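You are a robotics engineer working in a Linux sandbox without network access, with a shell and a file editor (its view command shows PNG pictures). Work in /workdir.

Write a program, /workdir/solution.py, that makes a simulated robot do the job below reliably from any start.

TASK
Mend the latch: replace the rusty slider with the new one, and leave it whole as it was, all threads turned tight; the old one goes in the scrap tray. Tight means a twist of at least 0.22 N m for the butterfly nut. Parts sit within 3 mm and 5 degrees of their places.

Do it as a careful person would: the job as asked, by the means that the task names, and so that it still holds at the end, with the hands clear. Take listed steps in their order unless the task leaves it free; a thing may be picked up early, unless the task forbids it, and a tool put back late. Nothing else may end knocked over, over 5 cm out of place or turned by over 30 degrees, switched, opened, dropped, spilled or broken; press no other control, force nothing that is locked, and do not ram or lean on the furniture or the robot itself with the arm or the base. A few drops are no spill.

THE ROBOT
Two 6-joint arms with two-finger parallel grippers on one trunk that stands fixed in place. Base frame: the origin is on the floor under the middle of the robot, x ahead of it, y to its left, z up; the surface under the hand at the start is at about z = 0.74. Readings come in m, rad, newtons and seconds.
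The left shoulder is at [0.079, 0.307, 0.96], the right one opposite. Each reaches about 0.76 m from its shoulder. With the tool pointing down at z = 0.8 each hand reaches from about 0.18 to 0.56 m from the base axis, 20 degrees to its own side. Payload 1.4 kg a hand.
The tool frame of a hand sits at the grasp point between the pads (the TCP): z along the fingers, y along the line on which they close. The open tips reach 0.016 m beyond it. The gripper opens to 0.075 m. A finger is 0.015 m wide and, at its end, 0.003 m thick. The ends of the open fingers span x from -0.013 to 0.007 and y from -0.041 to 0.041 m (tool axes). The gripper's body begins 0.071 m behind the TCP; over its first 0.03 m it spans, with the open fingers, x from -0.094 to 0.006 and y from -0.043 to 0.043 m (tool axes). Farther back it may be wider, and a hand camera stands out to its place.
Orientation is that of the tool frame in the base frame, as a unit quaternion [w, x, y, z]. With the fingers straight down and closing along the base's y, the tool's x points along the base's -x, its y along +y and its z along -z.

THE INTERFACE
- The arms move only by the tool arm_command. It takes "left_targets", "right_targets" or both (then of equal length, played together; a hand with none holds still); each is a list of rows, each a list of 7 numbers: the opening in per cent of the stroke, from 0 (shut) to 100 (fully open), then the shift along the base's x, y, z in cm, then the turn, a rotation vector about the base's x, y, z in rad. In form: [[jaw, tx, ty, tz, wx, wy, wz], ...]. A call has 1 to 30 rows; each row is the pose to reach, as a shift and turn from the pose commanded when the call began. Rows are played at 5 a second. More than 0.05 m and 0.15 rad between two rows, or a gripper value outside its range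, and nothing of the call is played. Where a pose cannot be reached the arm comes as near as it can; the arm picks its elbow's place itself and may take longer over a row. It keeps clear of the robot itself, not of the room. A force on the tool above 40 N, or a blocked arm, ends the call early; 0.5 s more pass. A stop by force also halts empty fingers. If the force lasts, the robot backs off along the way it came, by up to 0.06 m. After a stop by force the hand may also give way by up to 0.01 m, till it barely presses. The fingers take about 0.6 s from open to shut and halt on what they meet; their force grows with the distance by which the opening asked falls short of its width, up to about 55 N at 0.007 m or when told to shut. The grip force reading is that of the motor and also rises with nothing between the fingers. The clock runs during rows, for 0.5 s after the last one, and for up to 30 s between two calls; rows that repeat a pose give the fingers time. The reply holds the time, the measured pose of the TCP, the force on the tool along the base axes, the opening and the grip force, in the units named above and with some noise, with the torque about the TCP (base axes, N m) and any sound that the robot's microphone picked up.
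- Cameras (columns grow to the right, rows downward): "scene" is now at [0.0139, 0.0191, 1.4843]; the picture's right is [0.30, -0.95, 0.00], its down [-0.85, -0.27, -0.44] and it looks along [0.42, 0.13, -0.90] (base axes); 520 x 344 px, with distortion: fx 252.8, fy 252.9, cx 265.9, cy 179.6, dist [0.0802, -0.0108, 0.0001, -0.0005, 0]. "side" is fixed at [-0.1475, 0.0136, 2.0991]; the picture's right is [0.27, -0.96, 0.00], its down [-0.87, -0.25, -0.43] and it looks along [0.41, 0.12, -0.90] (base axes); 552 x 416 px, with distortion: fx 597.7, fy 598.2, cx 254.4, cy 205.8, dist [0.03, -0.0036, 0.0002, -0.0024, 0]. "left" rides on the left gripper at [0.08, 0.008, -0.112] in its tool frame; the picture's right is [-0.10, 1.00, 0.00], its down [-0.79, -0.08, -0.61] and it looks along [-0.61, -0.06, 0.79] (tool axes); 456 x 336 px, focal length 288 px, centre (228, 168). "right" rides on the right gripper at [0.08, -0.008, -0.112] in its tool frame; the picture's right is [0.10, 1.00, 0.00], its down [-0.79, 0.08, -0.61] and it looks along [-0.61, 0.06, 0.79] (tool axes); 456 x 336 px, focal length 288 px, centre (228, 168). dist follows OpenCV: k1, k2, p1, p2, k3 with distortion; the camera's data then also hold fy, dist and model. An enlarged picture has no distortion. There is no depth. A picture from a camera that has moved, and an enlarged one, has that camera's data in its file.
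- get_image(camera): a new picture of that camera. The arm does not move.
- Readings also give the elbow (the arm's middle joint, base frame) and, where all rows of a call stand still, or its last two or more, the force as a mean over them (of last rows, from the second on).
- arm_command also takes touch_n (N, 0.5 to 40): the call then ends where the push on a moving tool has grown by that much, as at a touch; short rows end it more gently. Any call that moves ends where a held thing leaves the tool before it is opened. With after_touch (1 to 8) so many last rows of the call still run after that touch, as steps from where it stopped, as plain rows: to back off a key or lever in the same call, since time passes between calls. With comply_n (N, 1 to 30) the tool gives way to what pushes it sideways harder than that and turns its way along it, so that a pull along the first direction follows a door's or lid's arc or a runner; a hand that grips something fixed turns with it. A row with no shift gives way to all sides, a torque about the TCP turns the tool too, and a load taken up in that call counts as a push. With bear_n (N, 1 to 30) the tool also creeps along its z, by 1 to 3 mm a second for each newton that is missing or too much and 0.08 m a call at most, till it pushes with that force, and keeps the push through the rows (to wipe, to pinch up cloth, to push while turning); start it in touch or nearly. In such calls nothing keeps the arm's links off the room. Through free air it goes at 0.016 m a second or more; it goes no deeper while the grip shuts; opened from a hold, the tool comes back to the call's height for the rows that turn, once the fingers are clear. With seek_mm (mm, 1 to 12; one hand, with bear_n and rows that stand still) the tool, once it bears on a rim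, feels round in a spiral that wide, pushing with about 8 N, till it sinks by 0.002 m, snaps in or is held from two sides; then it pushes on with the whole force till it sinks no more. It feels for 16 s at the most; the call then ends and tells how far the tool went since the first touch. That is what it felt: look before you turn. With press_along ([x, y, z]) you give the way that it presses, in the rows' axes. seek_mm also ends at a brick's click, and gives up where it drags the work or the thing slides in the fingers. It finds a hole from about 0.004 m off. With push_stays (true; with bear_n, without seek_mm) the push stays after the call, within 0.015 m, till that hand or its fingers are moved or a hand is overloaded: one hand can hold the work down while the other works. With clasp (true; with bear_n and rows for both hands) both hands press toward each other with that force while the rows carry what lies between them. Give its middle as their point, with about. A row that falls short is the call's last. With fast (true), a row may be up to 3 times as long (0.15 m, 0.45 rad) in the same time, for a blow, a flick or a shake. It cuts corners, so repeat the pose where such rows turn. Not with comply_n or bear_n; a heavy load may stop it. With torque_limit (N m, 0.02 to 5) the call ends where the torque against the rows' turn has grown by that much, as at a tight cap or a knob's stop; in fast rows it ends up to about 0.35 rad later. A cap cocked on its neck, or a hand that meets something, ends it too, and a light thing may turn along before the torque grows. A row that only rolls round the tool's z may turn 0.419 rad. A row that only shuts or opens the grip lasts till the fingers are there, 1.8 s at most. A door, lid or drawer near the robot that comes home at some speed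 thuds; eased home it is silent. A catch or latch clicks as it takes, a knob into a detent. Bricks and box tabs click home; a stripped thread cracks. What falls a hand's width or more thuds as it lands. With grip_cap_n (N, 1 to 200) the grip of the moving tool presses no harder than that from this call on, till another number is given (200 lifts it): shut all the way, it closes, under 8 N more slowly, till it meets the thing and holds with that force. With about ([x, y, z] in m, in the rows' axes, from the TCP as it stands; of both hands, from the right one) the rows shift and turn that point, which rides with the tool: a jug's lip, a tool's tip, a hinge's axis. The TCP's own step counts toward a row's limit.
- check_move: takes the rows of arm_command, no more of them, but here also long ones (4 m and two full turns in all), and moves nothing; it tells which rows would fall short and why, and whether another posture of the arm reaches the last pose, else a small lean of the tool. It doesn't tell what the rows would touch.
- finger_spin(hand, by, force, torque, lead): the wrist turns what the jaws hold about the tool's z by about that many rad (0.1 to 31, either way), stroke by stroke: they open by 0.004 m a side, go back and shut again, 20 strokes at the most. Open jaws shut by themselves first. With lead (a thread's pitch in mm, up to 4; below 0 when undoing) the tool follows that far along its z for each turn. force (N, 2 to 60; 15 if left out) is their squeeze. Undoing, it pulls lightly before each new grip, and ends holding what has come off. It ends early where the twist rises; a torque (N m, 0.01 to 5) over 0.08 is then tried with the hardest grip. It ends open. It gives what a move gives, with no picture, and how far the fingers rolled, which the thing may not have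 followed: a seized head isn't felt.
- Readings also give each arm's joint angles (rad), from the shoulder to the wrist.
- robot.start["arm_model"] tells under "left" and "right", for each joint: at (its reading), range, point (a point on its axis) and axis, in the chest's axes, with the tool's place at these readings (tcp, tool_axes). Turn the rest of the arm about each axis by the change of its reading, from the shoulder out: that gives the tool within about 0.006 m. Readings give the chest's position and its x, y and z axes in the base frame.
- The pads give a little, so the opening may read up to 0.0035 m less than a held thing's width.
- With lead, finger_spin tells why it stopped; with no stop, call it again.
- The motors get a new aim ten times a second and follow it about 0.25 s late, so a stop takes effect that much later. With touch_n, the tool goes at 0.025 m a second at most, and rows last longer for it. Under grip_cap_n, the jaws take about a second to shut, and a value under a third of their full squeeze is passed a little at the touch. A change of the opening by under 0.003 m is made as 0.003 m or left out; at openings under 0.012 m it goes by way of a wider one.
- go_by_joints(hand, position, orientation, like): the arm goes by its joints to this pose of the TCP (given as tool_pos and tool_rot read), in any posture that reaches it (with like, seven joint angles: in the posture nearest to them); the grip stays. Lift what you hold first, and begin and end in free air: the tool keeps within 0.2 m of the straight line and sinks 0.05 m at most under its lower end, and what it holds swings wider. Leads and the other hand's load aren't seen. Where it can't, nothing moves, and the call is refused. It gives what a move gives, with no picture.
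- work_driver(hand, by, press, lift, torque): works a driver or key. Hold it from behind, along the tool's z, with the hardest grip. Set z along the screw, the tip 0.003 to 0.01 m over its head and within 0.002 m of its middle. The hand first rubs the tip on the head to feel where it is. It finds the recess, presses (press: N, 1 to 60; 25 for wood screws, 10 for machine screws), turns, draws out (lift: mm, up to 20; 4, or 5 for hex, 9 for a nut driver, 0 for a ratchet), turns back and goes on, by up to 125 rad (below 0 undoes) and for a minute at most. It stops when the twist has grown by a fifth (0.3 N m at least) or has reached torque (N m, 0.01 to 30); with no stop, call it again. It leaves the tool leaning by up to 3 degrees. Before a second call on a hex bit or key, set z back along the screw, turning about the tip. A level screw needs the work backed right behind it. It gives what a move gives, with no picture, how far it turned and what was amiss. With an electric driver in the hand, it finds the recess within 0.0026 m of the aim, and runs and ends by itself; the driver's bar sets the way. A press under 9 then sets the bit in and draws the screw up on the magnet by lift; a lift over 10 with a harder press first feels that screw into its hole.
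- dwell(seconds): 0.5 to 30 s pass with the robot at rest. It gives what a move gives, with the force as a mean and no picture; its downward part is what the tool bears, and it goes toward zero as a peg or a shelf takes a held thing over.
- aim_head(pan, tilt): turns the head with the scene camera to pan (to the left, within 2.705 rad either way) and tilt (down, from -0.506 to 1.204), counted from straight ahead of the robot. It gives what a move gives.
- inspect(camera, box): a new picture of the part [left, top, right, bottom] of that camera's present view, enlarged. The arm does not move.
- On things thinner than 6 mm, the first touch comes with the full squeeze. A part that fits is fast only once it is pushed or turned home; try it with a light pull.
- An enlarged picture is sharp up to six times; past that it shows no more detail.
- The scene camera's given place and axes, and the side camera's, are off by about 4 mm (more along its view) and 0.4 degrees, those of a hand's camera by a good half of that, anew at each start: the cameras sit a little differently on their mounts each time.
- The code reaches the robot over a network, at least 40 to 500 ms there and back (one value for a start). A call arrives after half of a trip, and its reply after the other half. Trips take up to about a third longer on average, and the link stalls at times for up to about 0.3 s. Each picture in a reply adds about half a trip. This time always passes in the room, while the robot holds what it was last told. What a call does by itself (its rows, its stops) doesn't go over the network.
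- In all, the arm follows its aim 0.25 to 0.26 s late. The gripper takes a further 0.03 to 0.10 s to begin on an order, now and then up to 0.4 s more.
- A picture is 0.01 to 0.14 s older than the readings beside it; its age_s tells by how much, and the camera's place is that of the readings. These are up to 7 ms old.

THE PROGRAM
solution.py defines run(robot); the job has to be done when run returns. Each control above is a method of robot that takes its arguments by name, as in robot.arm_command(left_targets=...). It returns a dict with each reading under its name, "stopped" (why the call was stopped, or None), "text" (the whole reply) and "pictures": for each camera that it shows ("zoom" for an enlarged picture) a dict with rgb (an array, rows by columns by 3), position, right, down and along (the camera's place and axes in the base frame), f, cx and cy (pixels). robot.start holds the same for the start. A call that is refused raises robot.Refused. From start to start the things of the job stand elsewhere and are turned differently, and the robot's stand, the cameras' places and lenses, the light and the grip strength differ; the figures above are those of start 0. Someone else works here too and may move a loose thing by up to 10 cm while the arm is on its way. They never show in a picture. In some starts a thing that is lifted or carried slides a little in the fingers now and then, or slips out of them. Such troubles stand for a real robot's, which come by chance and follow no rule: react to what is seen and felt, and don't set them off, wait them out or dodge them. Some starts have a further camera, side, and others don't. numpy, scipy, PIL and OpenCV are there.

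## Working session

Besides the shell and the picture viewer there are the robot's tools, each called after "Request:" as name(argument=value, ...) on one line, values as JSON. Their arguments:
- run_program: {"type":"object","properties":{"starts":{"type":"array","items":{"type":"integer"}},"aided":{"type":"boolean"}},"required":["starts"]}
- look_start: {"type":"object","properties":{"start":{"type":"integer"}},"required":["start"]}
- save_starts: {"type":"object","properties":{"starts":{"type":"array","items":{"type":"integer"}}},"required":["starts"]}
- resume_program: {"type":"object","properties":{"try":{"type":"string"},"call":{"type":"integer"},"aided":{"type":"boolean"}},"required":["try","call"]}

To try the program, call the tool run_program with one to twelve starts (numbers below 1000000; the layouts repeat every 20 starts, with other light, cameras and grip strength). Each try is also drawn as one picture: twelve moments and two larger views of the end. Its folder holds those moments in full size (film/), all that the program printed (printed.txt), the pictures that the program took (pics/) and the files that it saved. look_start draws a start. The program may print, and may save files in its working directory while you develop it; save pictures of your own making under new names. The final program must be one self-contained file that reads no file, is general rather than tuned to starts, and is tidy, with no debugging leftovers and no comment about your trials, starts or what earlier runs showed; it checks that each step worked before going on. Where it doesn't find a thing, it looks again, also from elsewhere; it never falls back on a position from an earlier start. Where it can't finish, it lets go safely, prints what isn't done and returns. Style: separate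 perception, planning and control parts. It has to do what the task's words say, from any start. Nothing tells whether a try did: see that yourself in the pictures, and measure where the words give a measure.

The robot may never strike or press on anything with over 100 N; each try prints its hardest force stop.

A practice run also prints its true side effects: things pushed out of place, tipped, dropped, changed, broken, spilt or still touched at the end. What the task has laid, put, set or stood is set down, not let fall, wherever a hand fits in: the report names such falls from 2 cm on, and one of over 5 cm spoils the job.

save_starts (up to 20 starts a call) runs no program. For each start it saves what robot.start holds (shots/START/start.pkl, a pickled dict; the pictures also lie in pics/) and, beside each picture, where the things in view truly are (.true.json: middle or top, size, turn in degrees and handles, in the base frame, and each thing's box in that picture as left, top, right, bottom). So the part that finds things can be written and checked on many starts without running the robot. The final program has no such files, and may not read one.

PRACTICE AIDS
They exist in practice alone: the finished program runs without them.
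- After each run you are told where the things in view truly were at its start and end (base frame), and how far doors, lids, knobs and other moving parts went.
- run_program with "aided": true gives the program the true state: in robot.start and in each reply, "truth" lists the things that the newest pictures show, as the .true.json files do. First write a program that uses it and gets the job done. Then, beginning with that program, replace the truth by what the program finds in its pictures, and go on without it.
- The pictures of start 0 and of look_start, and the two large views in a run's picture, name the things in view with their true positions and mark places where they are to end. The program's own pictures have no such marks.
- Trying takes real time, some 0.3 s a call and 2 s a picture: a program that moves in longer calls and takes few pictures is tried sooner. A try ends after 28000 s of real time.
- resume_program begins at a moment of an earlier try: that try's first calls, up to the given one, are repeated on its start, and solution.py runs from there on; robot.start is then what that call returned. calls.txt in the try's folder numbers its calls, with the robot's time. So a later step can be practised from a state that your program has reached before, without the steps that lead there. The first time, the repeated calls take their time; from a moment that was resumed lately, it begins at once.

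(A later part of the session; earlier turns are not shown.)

Request:
run_program(starts=[0], aided=true)

```text
start 0: the program ran to its end; ended at 7 s after 8 calls; force stops 0; side effects: none; picture: runs/002_start0/film.png
truly, at the start (base frame, m): latch plate middle [0.374, 0.243, 0.759], turned -103.0 degrees; slider middle [0.419, -0.013, 0.757], turned 32.0 degrees; latch cover middle [0.365, 0.204, 0.775], turned -103.0 degrees; stop pin middle [0.38, 0.27, 0.765], turned -103.0 degrees; butterfly nut middle [0.314, 0.216, 0.78], turned -103.0 degrees; butterfly nut middle [0.416, 0.192, 0.78], turned -103.0 degrees; cylinder lock middle [0.365, 0.204, 0.776], turned -103.0 degrees; rusty slider middle [0.369, 0.224, 0.775], turned -103.0 degrees; scrap top [0.405, -0.169, 0.744], turned -93.0 degrees; lock holder middle [0.44, 0.53, 0.76], turned -90.0 degrees; scrap tray middle [0.405, -0.169, 0.752], turned -93.0 degrees; latch leaflet middle [0.618, 0.461, 0.873], turned -91.0 degrees; radio leaflet middle [0.659, -0.04, 0.873], turned 90.0 degrees
truly, at the end (base frame, m): latch plate middle [0.374, 0.243, 0.759], turned -103.0 degrees; slider middle [0.419, -0.013, 0.757], turned 32.0 degrees; latch cover middle [0.365, 0.204, 0.775], turned -103.0 degrees; stop pin middle [0.38, 0.27, 0.765], turned -103.0 degrees; butterfly nut middle [0.314, 0.216, 0.78], turned -103.0 degrees; butterfly nut middle [0.416, 0.192, 0.78], turned -103.0 degrees; cylinder lock middle [0.365, 0.204, 0.776], turned -103.0 degrees; rusty slider middle [0.369, 0.224, 0.775], turned -103.0 degrees; scrap top [0.405, -0.169, 0.744], turned -93.0 degrees; lock holder middle [0.44, 0.53, 0.76], turned -90.0 degrees; scrap tray middle [0.405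, -0.169, 0.752], turned -93.0 degrees
-0.4204, 1.0106]
right_tool_rot: [0.008, 0.0, 1.0, -0.007]
right_ft_force: [-1.9, 2.7, -3.4]
right_ft_torque: [-0.09, -0.02, -0.08]
right_width: 0.0749
right_gripper_force: 0.1
right_joint angles: [-0.524, -0.134, 0.0, 1.827, 1.429, 1.574, -0.524]
right_elbow: [0.047, -0.2919, 1.2219]
left joints allow a turn about the tool's z of: [1.047, 0.0]
right joints allow a turn about the tool's z of: [2.793, -1.571]
chest position: [-0.0001, -0.0001, 0.9598]
chest axes: [[1.0, 0.0, 0.0], [0.0, 1.0, 0.0], [0.0, 0.0, 1.0]]
head pan, tilt: [0.307, 1.112]
dict_keys(['stopped', 'text', 'time', 'left_tool_pos', 'left_tool_rot', 'left_ft_force', 'left_ft_torque', 'left_width', 'left_gripper_force', 'left_joint angles', 'left_elbow', 'left hand out of reach, approached as far as the arm can', 'right_tool_pos', 'right_tool_rot', 'right_ft_force', 'right_ft_torque', 'right_width', 'right_gripper_force', 'right_joint angles', 'right_elbow', "left joints allow a turn about the tool's z of", "right joints allow a turn about the tool's z of", 'chest position', 'chest axes', 'head pan, tilt', 'truth', 'pictures']) dict_keys([])
time: 4.1
left_tool_pos: [0.2232, 0.64, 1.0046]
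left_tool_rot: [0.003, -0.003, 1.0, 0.011]
left_ft_force: [-1.9, -4.0, -1.2]
left_ft_torque: [0.04, 0.0, 0.01]
left_width: 0.0749
left_gripper_force: 0.0
left_joint angles: [-1.021, 0.501, 0.0, 1.096, 1.524, 1.576, -1.014]
left_elbow: [0.1371, 0.4252, 1.191]
right_tool_pos: [0.2236, -0.4206, 1.0106]
right_tool_rot: [0.008, 0.0, 1.0, -0.007]
right_ft_force: [-1.3, 1.6, -2.2]
right_ft_torque: [-0.07, 0.03, -0.06]
right_width: 0.0749
right_gripper_force: 0.1
right_joint angles: [-0.524, -0.134, 0.0, 1.827, 1.428, 1.576, -0.524]
right_elbow: [0.047, -0.2919, 1.2219]
chest position: [-0.0001, -0.0001, 0.9598]
chest axes: [[1.0, 0.0, 0.0], [0.0, 1.0, 0.0], [0.0, 0.0, 1.0]]
head pan, tilt: [0.602, 0.85]
dict_keys([])
taken
5.99 times; it has an f, cx and cy of its own {'position': array([0.0191, 0.0447, 1.5029]), 'right': array([ 0.5662, -0.8243,  0.    ]), 'down': array([-0.6196, -0.4256, -0.6596]), 'along': array([ 0.5436,  0.3735, -0.7517]), 'f': 1514.0, 'cx': 75.0, 'cy': 248.3, 'age_s': 0.047, 'rgb': (347, 520, 3)}
3.26 times; it has an f, cx and cy of its own {'position': array([0.0191, 0.0447, 1.5029]), 'right': array([ 0.5662, -0.8243,  0.    ]), 'down': array([-0.6196, -0.4256, -0.6596]), 'along': array([ 0.5436,  0.3735, -0.7517]), 'f': 823.3, 'cx': 224.0, 'cy': -1.4, 'age_s': 0.032, 'rgb': (347, 520, 3)}
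```

```bash
cd /workdir; ls -R runs/002_start0; head -30 runs/002_start0/printed.txt; cat runs/002_start0/calls.txt | cut -c1-200; python3 -c "
import cv2,numpy as np,glob
f=sorted(glob.glob('runs/002_start0/pics/*zoom*.png'));print(f)
ims=[cv2.imread(x) for x in f]
cv2.imwrite('v/a.png',cv2.resize(np.vstack([np.hstack(ims[i:i+2]) for i in range(0,4,2)]),None,fx=1.5,fy=1.5,interpolation=cv2.INTER_CUBIC))
cv2.imwrite('v/b.png',cv2.resize(ims[4],None,fx=2,fy=2,interpolation=cv2.INTER_CUBIC))
"
```

```text
runs/002_start0:
calls.txt
film
film.png
pics
printed.txt
solution.py

runs/002_start0/film:
00_0s.png
01_0s.png
02_0s.png
03_4s.png
04_4s.png
05_4s.png
06_4s.png
07_4s.png
08_4s.png
09_7s.png
10_7s.png
11_7s.png

runs/002_start0/pics:
000_left.json
000_left.png
000_right.json
000_right.png
000_scene.json
000_scene.png
000_side.json
000_side.png
003_scene.json
003_scene.png
004_zoom.json
004_zoom.png
005_zoom.json
005_zoom.png
006_zoom.json
006_zoom.png
007_zoom.json
007_zoom.png
008_zoom.json
008_zoom.png
['Refused', 'start']
time: 2.7
left_tool_pos: [0.2232, 0.6399, 1.0046]
left_tool_rot: [0.003, -0.003, 1.0, 0.011]
left_ft_force: [-2.1, -3.7, -1.8]
left_ft_torque: [0.06, 0.05, 0.08]
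left_width: 0.0749
left_gripper_force: 0.0
left_joint angles: [-1.021, 0.501, 0.0, 1.096, 1.524, 1.578, -1.014]
left_elbow: [0.1371, 0.4252, 1.191]
left hand out of reach, approached as far as the arm can: row 10 (row 10: joint 4 at its end (1 is at the shoulder); short by 0.028 m and 0.0 rad)
right_tool_pos: [0.2234, -0.4204, 1.0106]
right_tool_rot: [0.008, 0.0, 1.0, -0.007]
right_ft_force: [-1.9, 2.7, -3.4]
right_ft_torque: [-0.09, -0.02, -0.08]
right_width: 0.0749
right_gripper_force: 0.1
right_joint angles: [-0.524, -0.134, 0.0, 1.827, 1.429, 1.574, -0.524]
right_elbow: [0.047, -0.2919, 1.2219]
left joints allow a turn about the tool's z of: [1.047, 0.0]
right joints allow a turn about the tool's z of: [2.793, -1.571]
chest position: [-0.0001, -0.0001, 0.9598]
chest axes: [[1.0, 0.0, 0.0], [0.0, 1.0, 0.0], [0.0, 0.0, 1.0]]
head pan, tilt: [0.307, 1.112]
dict_keys(['stopped', 'text', 'time', 'left_tool_pos', 'left_tool_rot', 'left_ft_force', 'left_ft_torque', 'left_width', 'left_gripper_force', 'left_joint angles', 'left_elbow', 'left hand out of reach, approached as far as the arm can', 'right_tool_pos', 'right_tool_rot', 'right_ft_force', 'right_ft_torque', 'right_width', 'right_gripper_force', 'right_joint angles', 'right_elbow', "left joints allow a turn about the tool's z of", "right joints allow a turn about the tool's z of", 'chest position', 'chest axes', 'head pan, tilt', 'truth', 'pictures']) dict_keys([])
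time: 4.1
left_tool_pos: [0.2232, 0.64, 1.0046]
left_tool_rot: [0.003, -0.003, 1.0, 0.011]
left_ft_force: [-1.9, -4.0, -1.2]
left_ft_torque: [0.04, 0.0, 0.01]
1 2.7 s arm_command
2 4.1 s aim_head
3 4.4 s get_image
4 4.8 s inspect
5 5.3 s inspect
6 5.7 s inspect
7 6.1 s inspect
8 6.6 s inspect
['runs/002_start0/pics/004_zoom.png', 'runs/002_start0/pics/005_zoom.png', 'runs/002_start0/pics/006_zoom.png', 'runs/002_start0/pics/007_zoom.png', 'runs/002_start0/pics/008_zoom.png']
```

View /workdir/v/a.png

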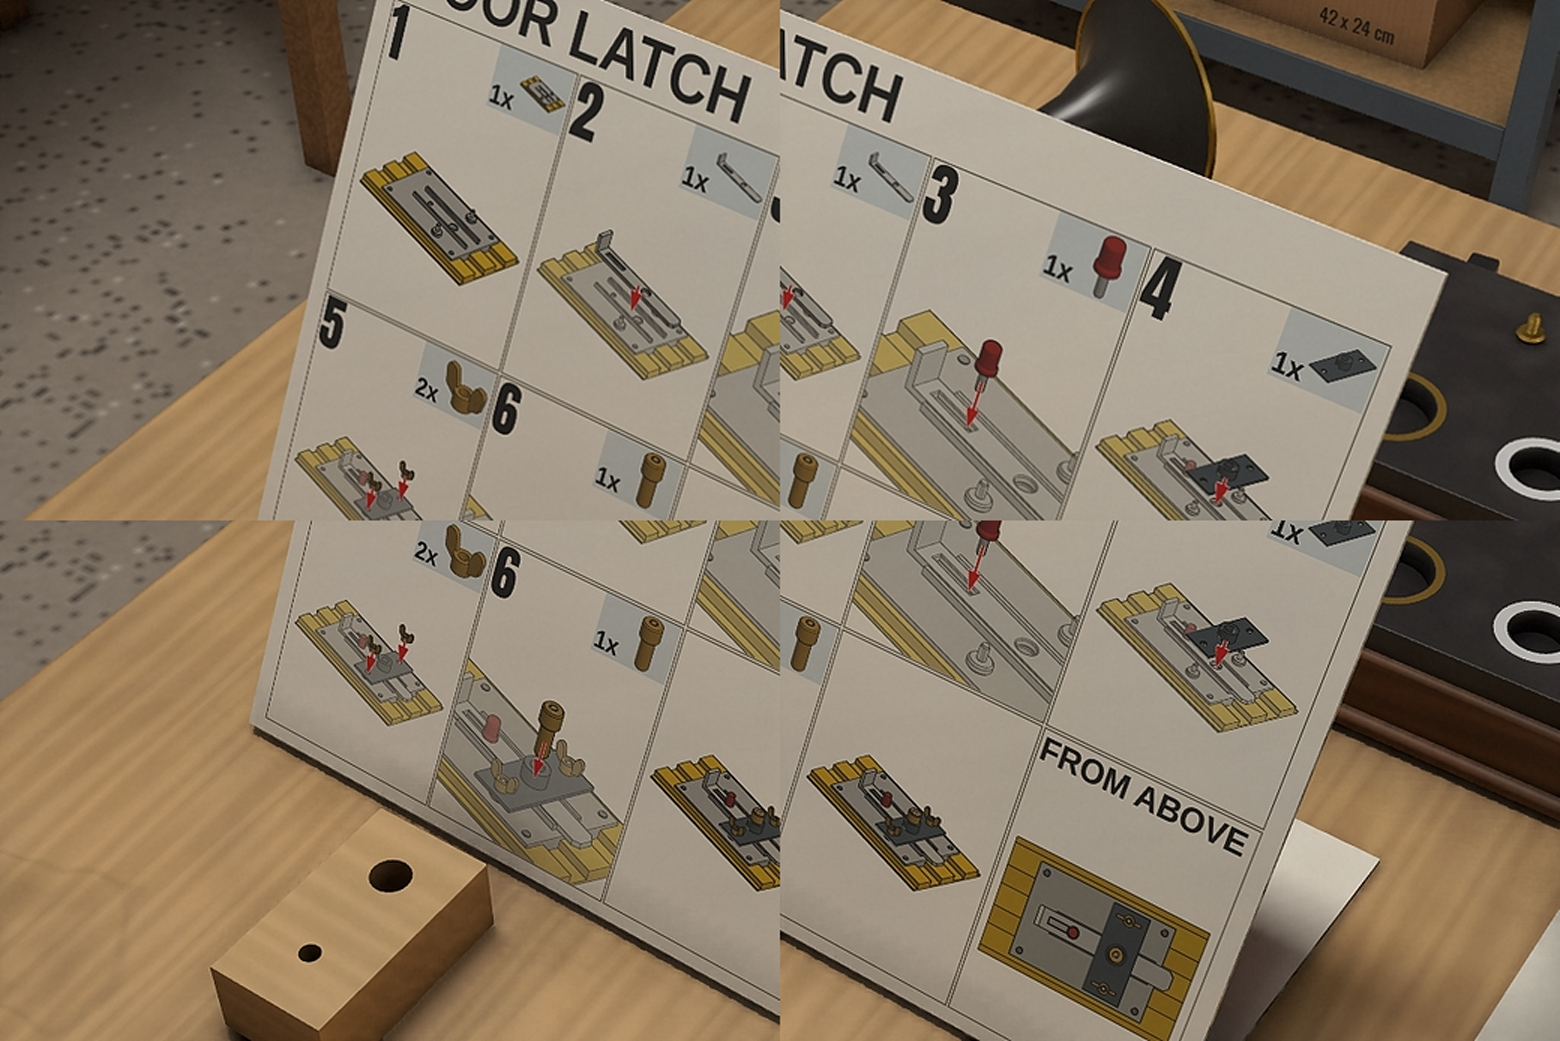

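View /workdir/v/b.png

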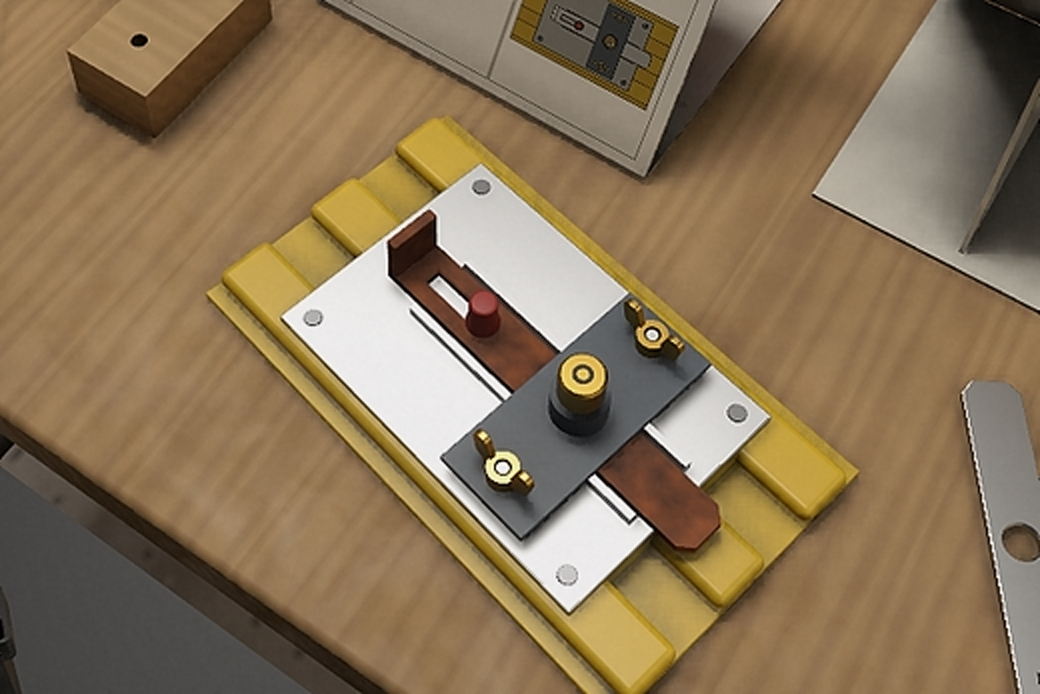

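```bash
cd /workdir; mkdir -p dev; cat > dev/kin.py <<'E'
import numpy as np, pickle
from scipy.spatial.transform import Rotation as Rot
class Kin:
    def __init__(s, m, chest):
        s.idx=[0,1,3,4,5,6]
        s.at=np.array(m['at'])[s.idx]; s.rng=np.array(m['range'])[s.idx]
        s.pt=np.array(m['point'])[s.idx]+chest; s.ax=np.array(m['axis'])[s.idx]
        s.ax/=np.linalg.norm(s.ax,axis=1)[:,None]
        s.tcp=np.array(m['tcp'])+chest; s.R=Rot.from_matrix(np.array(m['tool_axes']).T).as_matrix()
    def fk(s,q,jac=False):
        R=np.eye(3);t=np.zeros(3);A=[];P=[]
        for a,p,d in zip(s.ax,s.pt,q-s.at):
            A.append(R@a);P.append(R@p+t)
            Rj=Rot.from_rotvec(a*d).as_matrix()
            t=t+R@(p-Rj@p);R=R@Rj
        p=R@s.tcp+t;Rt=R@s.R
        if jac:
            A=np.array(A);P=np.array(P)
            return p,Rt,np.vstack([np.cross(A,p-P).T,A.T])
        return p,Rt
    def ik(s,p,R,q=None):
        q=s.at.copy() if q is None else q.copy()
        for _ in range(60):
            pc,Rc,J=s.fk(q,True)
            e=np.r_[p-pc,Rot.from_matrix(R@Rc.T).as_rotvec()]
            if np.abs(e).max()<1e-5: break
            d=np.linalg.solve(J.T@J+1e-4*np.eye(6),J.T@e)
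            d*=min(1,0.4/np.abs(d).max())
            q=np.clip(q+d,s.rng[:,0],s.rng[:,1])
        return q,np.abs(e).max()
DOWN=np.diag([-1.,1,-1])
if __name__=='__main__':
    st=pickle.load(open('shots/0/start.pkl','rb'))
    k=Kin(st['arm_model']['left'],np.array(st['chest position']))
    print(k.fk(k.at), Rot.from_quat(np.roll(st['left_tool_rot'],-1)).as_matrix())
    for z in (0.75,0.8,0.85,0.9,0.95):
      for lean in (0,15,30):
        out=[]
        for yaw in (0,45,90,110):
            R=Rot.from_euler('y',-lean,degrees=True).as_matrix()@Rot.from_euler('z',yaw,degrees=True).as_matrix()@DOWN
            ok=[r for r in np.arange(0.05,0.8,0.01) if k.ik(np.array([0.06+r,0.3,z]),R)[1]<1e-3]
            out.append((round(float(min(ok)),2),round(float(max(ok)),2)) if ok else None)
        print(z,lean,out)
E
python3 dev/kin.py
cat > solution.py <<'E'
import numpy as np, cv2, pickle
from scipy.spatial.transform import Rotation as Rot
DOWN=np.diag([-1.,1,-1])
def Rz(a): return Rot.from_euler('z',a,degrees=True).as_matrix()
def Ry(a): return Rot.from_euler('y',a,degrees=True).as_matrix()
LOG=[]
def run(robot):
    st={'r':robot.start}
    def pose(h):
        r=st['r']; return np.array(r[h+'_tool_pos']), Rot.from_quat(np.roll(r[h+'_tool_rot'],-1)).as_matrix()
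    def move(h,p,R,jaw=100):
        pc,Rc=pose(h)
        d=np.array(p)-pc; w=Rot.from_matrix(R@Rc.T).as_rotvec()
        n=int(max(1,np.linalg.norm(d)/0.025+1,np.linalg.norm(w)/0.12+1))
        rows=[[jaw,*(d*100*i/n),*(w*i/n)] for i in range(1,n+1)]
        rows=[[float(x) for x in r] for r in rows]
        st['r']=r=robot.arm_command(**{h+'_targets':rows})
        pc,Rc=pose(h)
        print(h,'err mm',np.round((pc-p)*1000,1),'deg',np.round(np.degrees(Rot.from_matrix(Rc@R.T).as_rotvec()),2),r[h+'_ft_force'],r['stopped'],r['time'])
    def pic(c,box=None):
        r=robot.get_image(camera=c) if box is None else robot.inspect(camera=c,box=box)
        LOG.append((c,box,{k:v for k,v in st['r'].items() if k!='pictures'},r))
        return r
    move('right',[0.25,-0.4,0.95],DOWN)
    move('left',[0.2,0.6,0.95],Rz(50)@DOWN)
    st['r']=robot.aim_head(pan=0.55,tilt=1.1)
    r=pic('scene'); print(r.keys())
    p=r['pictures']['scene']
    def proj(X):
        d=np.array(X)-p['position']
        return p['cx']+p['f']*d@p['right']/(d@p['along']), p['cy']+p['f']*d@p['down']/(d@p['along'])
    for X in ([0.365,0.19,0.77],[0.385,0.3,0.77],[0.44,0.53,0.77],[0.419,-0.013,0.745],[0.405,-0.169,0.75]):
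        u,v=proj(X); pic('scene',[int(u-44),int(v-29),int(u+44),int(v+29)])
    for P,yaw,lean in [([0.39,0.24,0.92],0,25),([0.365,0.204,0.85],0,0),([0.365,0.204,0.84],-13,0),([0.365,0.204,0.84],-103,0),([0.365,0.204,0.84],77,0),([0.38,0.27,0.83],-13,0),([0.38,0.27,0.83],-13,-25),([0.36,0.20,0.83],-13,-25),([0.35,0.13,0.81],77,-30)]:
        R=Rz(yaw)@Ry(lean)@DOWN
        for k in range(3): move('left',P,R)
        pic('left')
        pic('left',[114,60,342,228])
    pickle.dump(LOG,open('log.pkl','wb'))
E
```

```text
(array([0.314 , 0.4145, 0.9588]), array([[-0.99995302, -0.00321685,  0.00914359],
       [-0.00318299,  0.99998804,  0.00371452],
       [-0.00915543,  0.00368524, -0.9999513 ]])) [[-0.99996    -0.0040159   0.00799181]
 [-0.0039839   0.999984    0.0040159 ]
 [-0.00800781  0.0039839  -0.99996   ]]
0.75 0 [(0.06, 0.49), (0.07, 0.5), (0.09, 0.53), (0.11, 0.54)]
0.75 15 [(0.12, 0.55), (0.13, 0.56), (0.16, 0.59), (0.18, 0.61)]
0.75 30 [(0.19, 0.61), (0.2, 0.62), (0.22, 0.65), (0.23, 0.66)]
0.8 0 [(0.05, 0.48), (0.05, 0.49), (0.05, 0.52), (0.05, 0.54)]
0.8 15 [(0.06, 0.55), (0.07, 0.56), (0.11, 0.59), (0.14, 0.6)]
0.8 30 [(0.15, 0.61), (0.17, 0.62), (0.2, 0.65), (0.22, 0.66)]
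0.85 0 [(0.05, 0.47), (0.05, 0.48), (0.05, 0.51), (0.05, 0.53)]
0.85 15 [(0.05, 0.53), (0.05, 0.55), (0.05, 0.58), (0.05, 0.59)]
0.85 30 [(0.07, 0.6), (0.05, 0.61), (0.05, 0.64), (0.05, 0.66)]
0.9 0 [(0.05, 0.45), (0.05, 0.46), (0.05, 0.49), (0.05, 0.51)]
0.9 15 [(0.05, 0.52), (0.05, 0.53), (0.05, 0.56), (0.05, 0.58)]
0.9 30 [(0.05, 0.59), (0.06, 0.6), (0.07, 0.63), (0.05, 0.64)]
0.95 0 [(0.05, 0.41), (0.05, 0.42), (0.06, 0.45), (0.08, 0.47)]
0.95 15 [(0.05, 0.5), (0.05, 0.51), (0.07, 0.54), (0.08, 0.56)]
0.95 30 [(0.05, 0.57), (0.07, 0.58), (0.09, 0.61), (0.1, 0.63)]
```

Request:
run_program(starts=[0], aided=true)

```text
start 0: the program ran to its end; ended at 61 s after 54 calls; force stops 0; side effects: none; picture: runs/003_start0/film.png
truly, at the start (base frame, m): latch plate middle [0.374, 0.243, 0.759], turned -103.0 degrees; slider middle [0.419, -0.013, 0.757], turned 32.0 degrees; latch cover middle [0.365, 0.204, 0.775], turned -103.0 degrees; stop pin middle [0.38, 0.27, 0.765], turned -103.0 degrees; butterfly nut middle [0.314, 0.216, 0.78], turned -103.0 degrees; butterfly nut middle [0.416, 0.192, 0.78], turned -103.0 degrees; cylinder lock middle [0.365, 0.204, 0.776], turned -103.0 degrees; rusty slider middle [0.369, 0.224, 0.775], turned -103.0 degrees; scrap top [0.405, -0.169, 0.744], turned -93.0 degrees; lock holder middle [0.44, 0.53, 0.76], turned -90.0 degrees; scrap tray middle [0.405, -0.169, 0.752], turned -93.0 degrees; latch leaflet middle [0.618, 0.461, 0.873], turned -91.0 degrees; radio leaflet middle [0.659, -0.04, 0.873], turned 90.0 degrees
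truly, at the end (base frame, m): latch plate middle [0.374, 0.243, 0.759], turned -103.0 degrees; slider middle [0.419, -0.013, 0.757], turned 32.0 degrees; latch cover middle [0.365, 0.204, 0.775], turned -103.0 degrees; stop pin middle [0.38, 0.27, 0.765], turned -103.0 degrees; butterfly nut middle [0.314, 0.216, 0.78], turned -103.0 degrees; butterfly nut middle [0.416, 0.192, 0.78], turned -103.0 degrees; cylinder lock middle [0.365, 0.204, 0.776], turned -103.0 degrees; rusty slider middle [0.369, 0.224, 0.775], turned -103.0 degrees; scrap top [0.405, -0.169, 0.744], turned -93.0 degrees; scrap tray middle [0.405, -0.169, 0.752], turned -93.0 degrees; radio leaflet middle [0.659, -0.04, 0.873], turned 90.0 degrees; lock holder middle [0.44, 0.53, 0.76], turned -90.0 degrees; latch leaflet middle [0.618, 0.461, 0.873], turned -91.0 degrees
right err mm [-7.1 -0.3 -0.9] deg [-0.69  0.92 -0.23] [-0.1, 2.3, -0.4] None 4.3
left err mm [ 0.3  1.8 -0.6] deg [ 0.62  0.03 -0.71] [-2.7, -5.7, -1.4] None 6.9
dict_keys(['stopped', 'text', 'taken', 'truth', 'pictures'])
left err mm [-34.6  63.9   4.4] deg [ 1.99 -4.53  8.96] [-2.9, 0.3, -0.6] None 14.7
left err mm [-32.8  60.1   3.6] deg [ 1.86 -4.42  8.4 ] [-3.8, 0.3, -0.9] None 15.7
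left err mm [-31.9  56.2   2.5] deg [ 1.76 -4.42  7.96] [1.0, -0.1, 1.3] None 16.7
left err mm [ 0.3 -5.  -2.8] deg [-0.34  1.95 -0.23] [3.2, -1.0, -0.1] None 19.4
left err mm [-1.6 -1.6  1.1] deg [-0.11 -0.34  0.  ] [3.8, -1.3, -0.4] None 20.4
left err mm [-1.7  0.   0.7] deg [-0.11 -0.23  0.11] [-0.4, -1.4, -0.5] None 21.4
left err mm [0.8 3.8 4.5] deg [-0.04 -0.34  0.83] [-4.3, 1.5, 0.1] None 23.6
left err mm [0.1 0.5 0.5] deg [ 0.21 -0.14  0.03] [-3.2, 1.7, -0.3] None 24.6
left err mm [-0.5 -0.1 -0.8] deg [ 0.23 -0.03 -0.1 ] [-2.5, 1.2, 0.6] None 25.6
left err mm [ 3.3 -0.9 -5.1] deg [0.   0.73 0.09] [4.2, -1.9, -0.8] None 30.3
left err mm [0.6 0.2 0.4] deg [-0.25 -0.05 -0.24] [2.0, -0.6, -1.3] None 31.2
left err mm [-0.4  0.   0.3] deg [-0.16  0.02 -0.24] [4.1, -1.0, -0.7] None 32.2
left err mm [-3.1 -4.1 -0.3] deg [  0.     0.   140.45] [-0.3, -0.2, 0.8] None 35.3
left err mm [-3.1 -4.4 -0.2] deg [  0.     0.   140.34] [0.9, -1.0, 0.0] None 36.3
left err mm [-2.8 -4.1 -0.1] deg [  0.    0.  140.2] [3.4, -1.7, 0.1] None 37.5
left err mm [-0.3  0.2  3.1] deg [ 0.46 -0.05 -1.36] [0.1, -0.4, -0.3] None 42.9
left err mm [-1.2  0.3  0.4] deg [0.39 0.42 0.03] [-0.3, -0.5, -0.4] None 43.9
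left err mm [-0.5  0.4  0.1] deg [0.27 0.32 0.03] [-0.8, 0.1, -0.6] None 44.9
left err mm [ 1.9 -1.4 -3.7] deg [-0.44  0.78  0.54] [3.7, -0.6, -0.6] None 47.4
left err mm [-1.3 -0.3  0.3] deg [-0.33 -0.07  0.11] [-0.3, -1.4, -0.2] None 48.4
left err mm [-1.2 -0.5  0.3] deg [-0.3  -0.07 -0.  ] [-1.0, 0.1, 0.0] None 49.4
left err mm [ 0.8  0.5 -0.2] deg [ 0.32  0.08 -0.58] [4.0, -0.4, -1.4] None 51.7
left err mm [0.5 0.4 0.3] deg [ 0.1  -0.14 -0.27] [-0.9, 1.4, -1.3] None 52.7
left err mm [0.5 0.3 0.3] deg [ 0.01 -0.11  0.18] [1.3, -0.3, 0.3] None 53.7
left err mm [3.4 2.9 2.2] deg [ 0.31 -0.66 -0.37] [-3.0, 2.5, -1.0] None 58.1
left err mm [3.4 2.7 1.9] deg [ 0.41 -0.48 -0.15] [-1.6, 2.8, -1.0] None 59.1
left err mm [ 1.6 -0.1  1.6] deg [-0.08 -0.26 -0.11] [1.5, -0.3, 0.7] None 60.1
```

```bash
cd /workdir; ls runs/003_start0 runs/003_start0/pics | grep -v json | tr '\n' ' '; cat > dev/mont.py <<'E'
import sys,cv2,numpy as np,os
def mont(fs,cols,scale,out,label=True):
    ims=[cv2.imread(f) if isinstance(f,str) else f for f in fs]
    h=max(i.shape[0] for i in ims);w=max(i.shape[1] for i in ims)
    T=[]
    for f,i in zip(fs,ims):
        t=np.zeros((h,w,3),np.uint8);t[:i.shape[0],:i.shape[1]]=i
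        t=cv2.resize(t,None,fx=scale,fy=scale,interpolation=cv2.INTER_CUBIC if scale>1 else cv2.INTER_AREA)
        if isinstance(f,str) and label: cv2.putText(t,os.path.basename(f)[:-4],(3,14),0,0.5,(0,255,255),1)
        T.append(t)
    while len(T)%cols:T.append(T[0]*0)
    cv2.imwrite(out,np.vstack([np.hstack(T[i:i+cols]) for i in range(0,len(T),cols)]))
if __name__=='__main__':
    mont(sys.argv[4:],int(sys.argv[2]),float(sys.argv[3]),sys.argv[1])
E
python3 dev/mont.py v/a.png 3 1 runs/003_start0/pics/0[1-5]*_left.png
```

```text
runs/003_start0: calls.txt film film.png log.pkl pics printed.txt solution.py  runs/003_start0/pics: 000_left.png 000_right.png 000_scene.png 000_side.png 005_scene.png 006_zoom.png 007_zoom.png 008_zoom.png 009_zoom.png 010_zoom.png 015_left.png 016_zoom.png 021_left.png 022_zoom.png 027_left.png 028_zoom.png 033_left.png 034_zoom.png 039_left.png 040_zoom.png 045_left.png 046_zoom.png 051_left.png 052_zoom.png 057_left.png 058_zoom.png 063_left.png 064_zoom.png 
```

View /workdir/v/a.png

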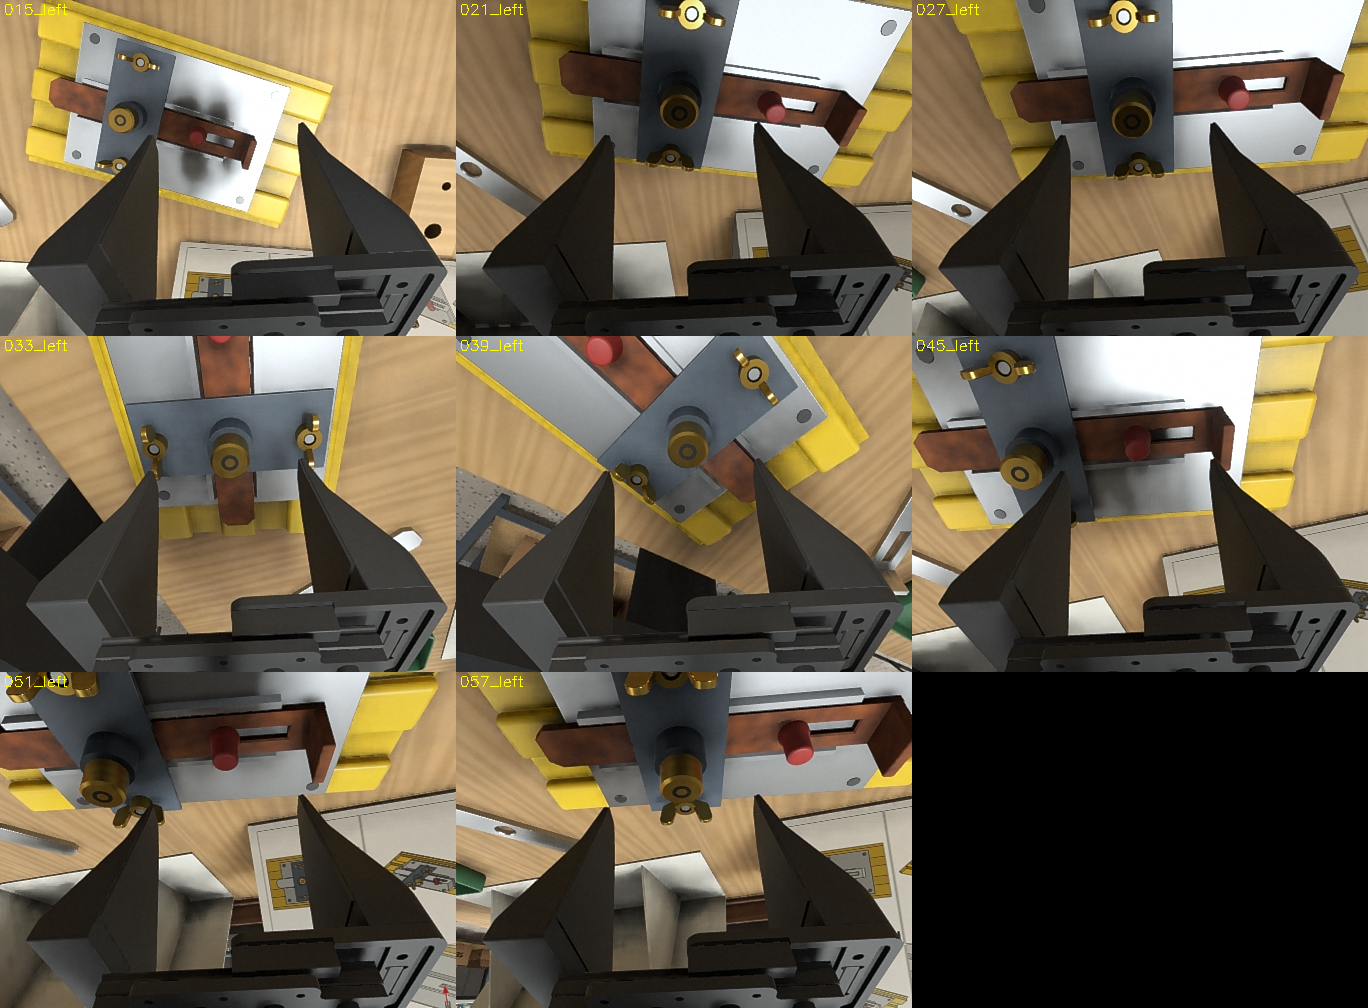

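```bash
cd /workdir; P=runs/003_start0/pics; python3 dev/mont.py v/a.png 3 1.15 $P/{022,034,040,046,052,058,064}_zoom.png $P/063_left.png $P/016_zoom.png;  python3 dev/mont.py v/b.png 3 1 $P/{006,007,008,009,010}_zoom.png $P/005_scene.png
```

```text
(no output)
```

View /workdir/v/a.png

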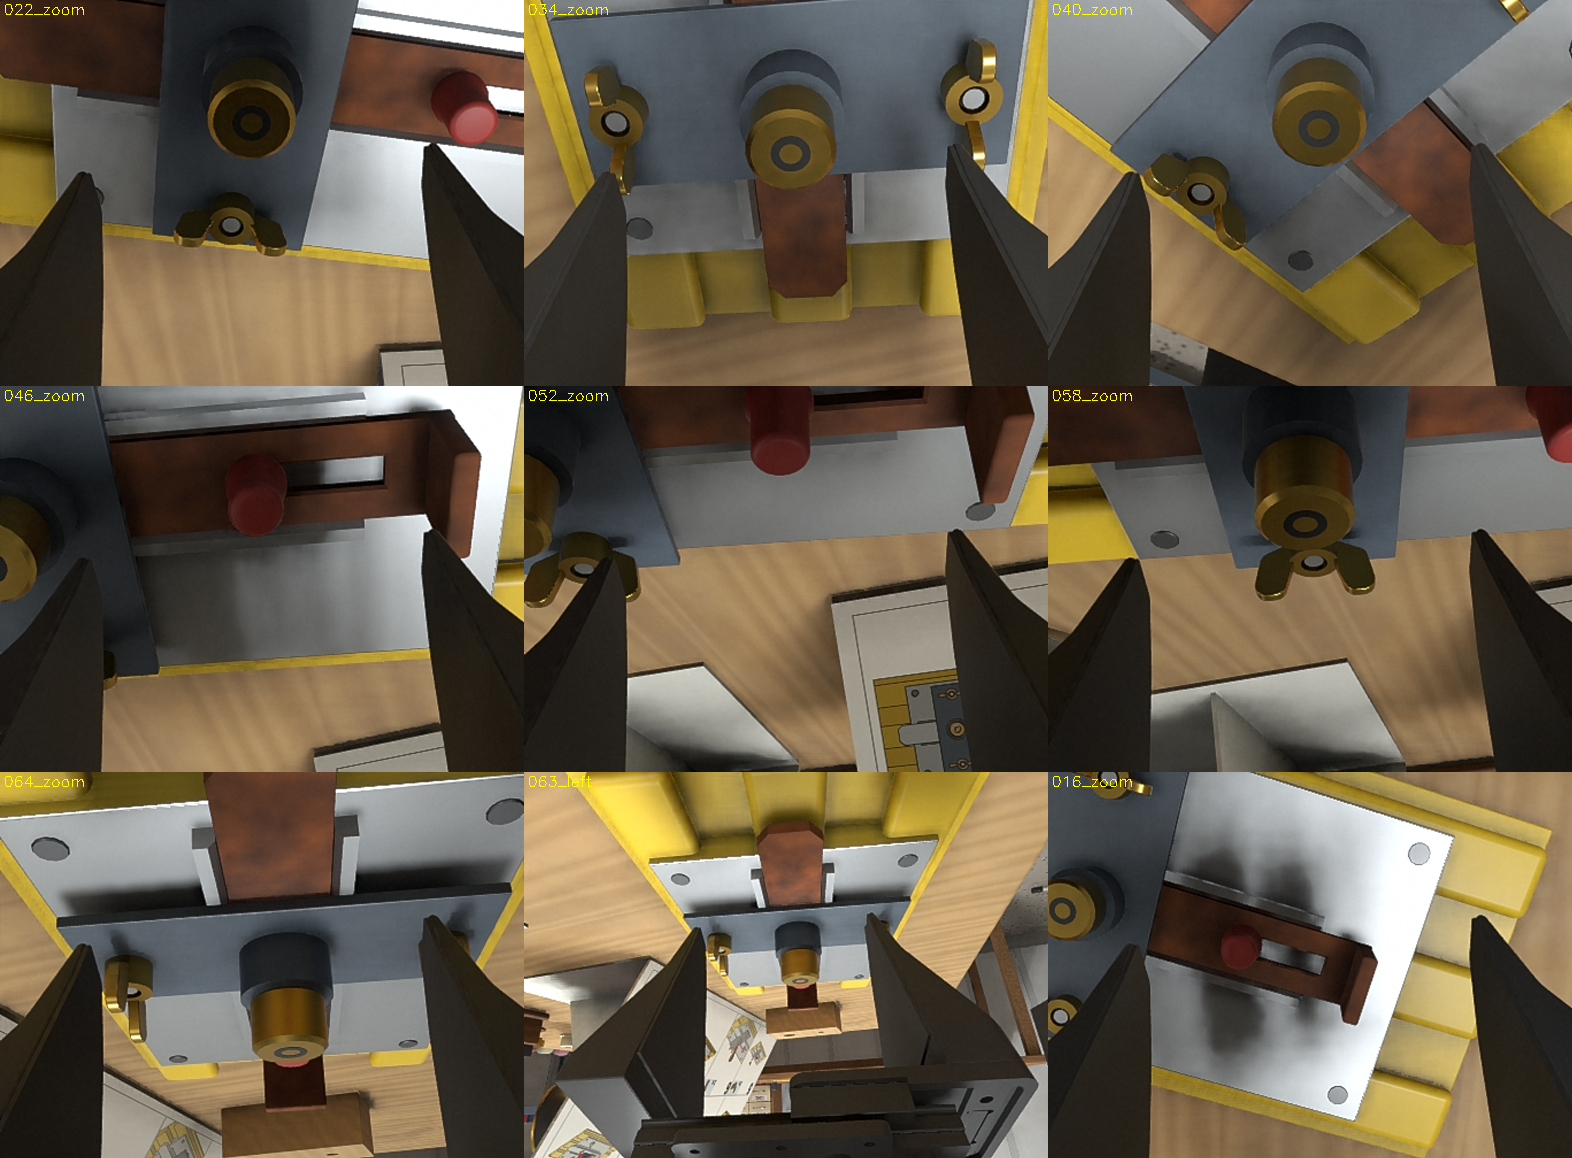

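View /workdir/v/b.png

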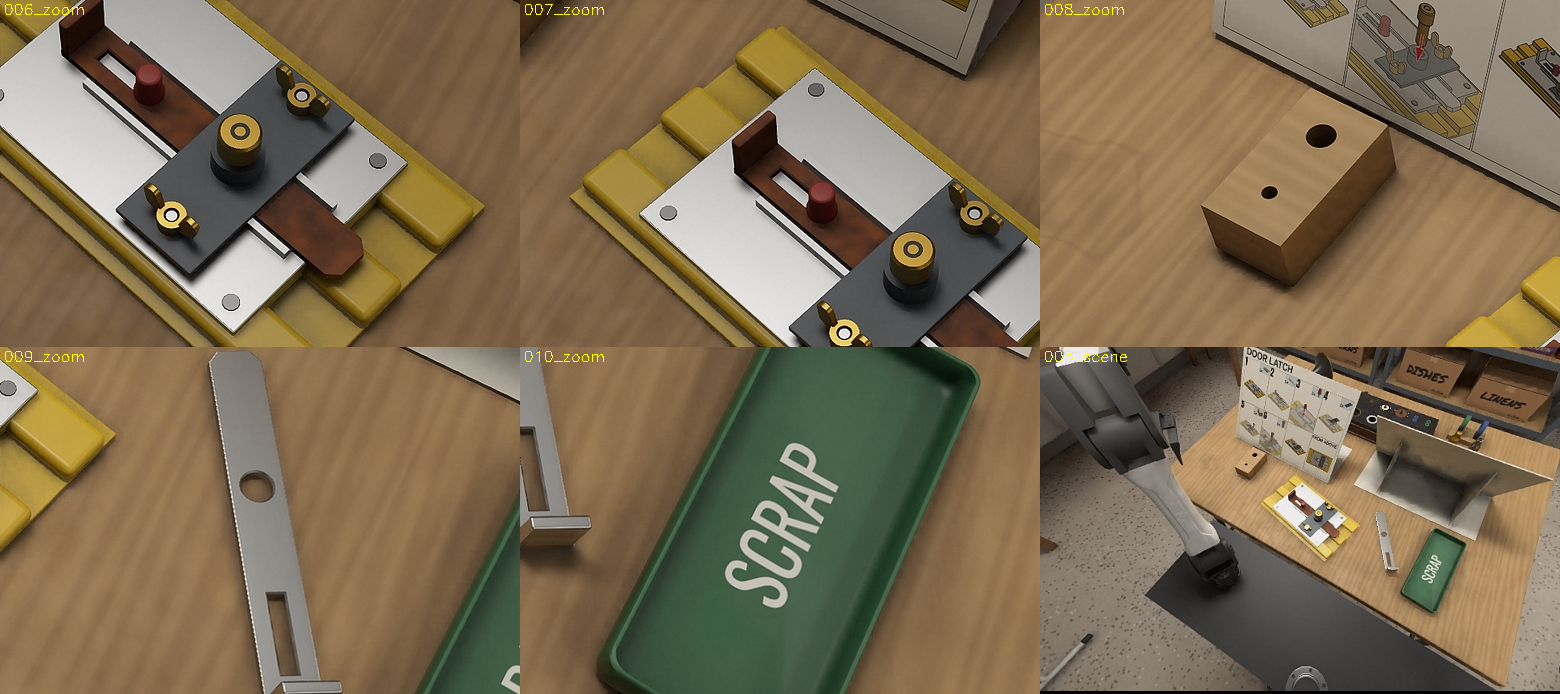

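```bash
cd /workdir; cat > dev/rect.py <<'E'
import numpy as np,cv2,json
def load(f):
    p=json.load(open(f[:-4]+'.json'));p={k:np.array(v) if isinstance(v,list) else v for k,v in p.items()}
    p['rgb']=cv2.imread(f)[...,::-1].copy();return p
def rect(p,org,yaw,z,xr,yr,s=5,grid=10):
    xs=np.arange(xr[0],xr[1],1/s);ys=np.arange(yr[1],yr[0],-1/s)
    X,Y=np.meshgrid(xs,ys);c,sn=np.cos(np.radians(yaw)),np.sin(np.radians(yaw))
    W=np.stack([org[0]+(c*X-sn*Y)/1000,org[1]+(sn*X+c*Y)/1000,X*0+z],-1)-p['position']
    d=W@p['along'];u=p['cx']+p['f']*(W@p['right'])/d-.5;v=p['cy']+p['f']*(W@p['down'])/d-.5
    im=cv2.remap(p['rgb'][...,::-1].copy(),u.astype('f4'),v.astype('f4'),cv2.INTER_CUBIC)
    o=im.copy()
    for x in range(int(np.ceil(xr[0]/grid))*grid,xr[1],grid):
        cv2.line(o,(int((x-xr[0])*s),0),(int((x-xr[0])*s),9999),(255,255,0),1)
    for y in range(int(np.ceil(yr[0]/grid))*grid,yr[1],grid):
        cv2.line(o,(0,int((yr[1]-y)*s)),(9999,int((yr[1]-y)*s)),(255,255,0),1)
    im=cv2.addWeighted(im,.75,o,.25,0)
    for x in range(int(np.ceil(xr[0]/grid))*grid,xr[1],grid): cv2.putText(im,str(x),(int((x-xr[0])*s),12),0,.4,(0,0,255))
    for y in range(int(np.ceil(yr[0]/grid))*grid,yr[1],grid): cv2.putText(im,str(y),(0,int((yr[1]-y)*s)),0,.4,(0,0,255))
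    return im
E
cd dev; python3 -c "
from rect import *
a=rect(load('../runs/002_start0/pics/008_zoom.png'),[0.374,0.243],-103,0.758,(-165,165),(-100,100),4.5)
b=rect(load('../runs/003_start0/pics/009_zoom.png'),[0.419,-0.013],32,0.744,(-115,115),(-40,40),4.5)
c=rect(load('../runs/003_start0/pics/008_zoom.png'),[0.44,0.53],0,0.78,(-50,50),(-40,40),4.5)
cv2.imwrite('../v/a.png',np.vstack([a,np.hstack([b,c])]))
"
```

```text
(no output)
```

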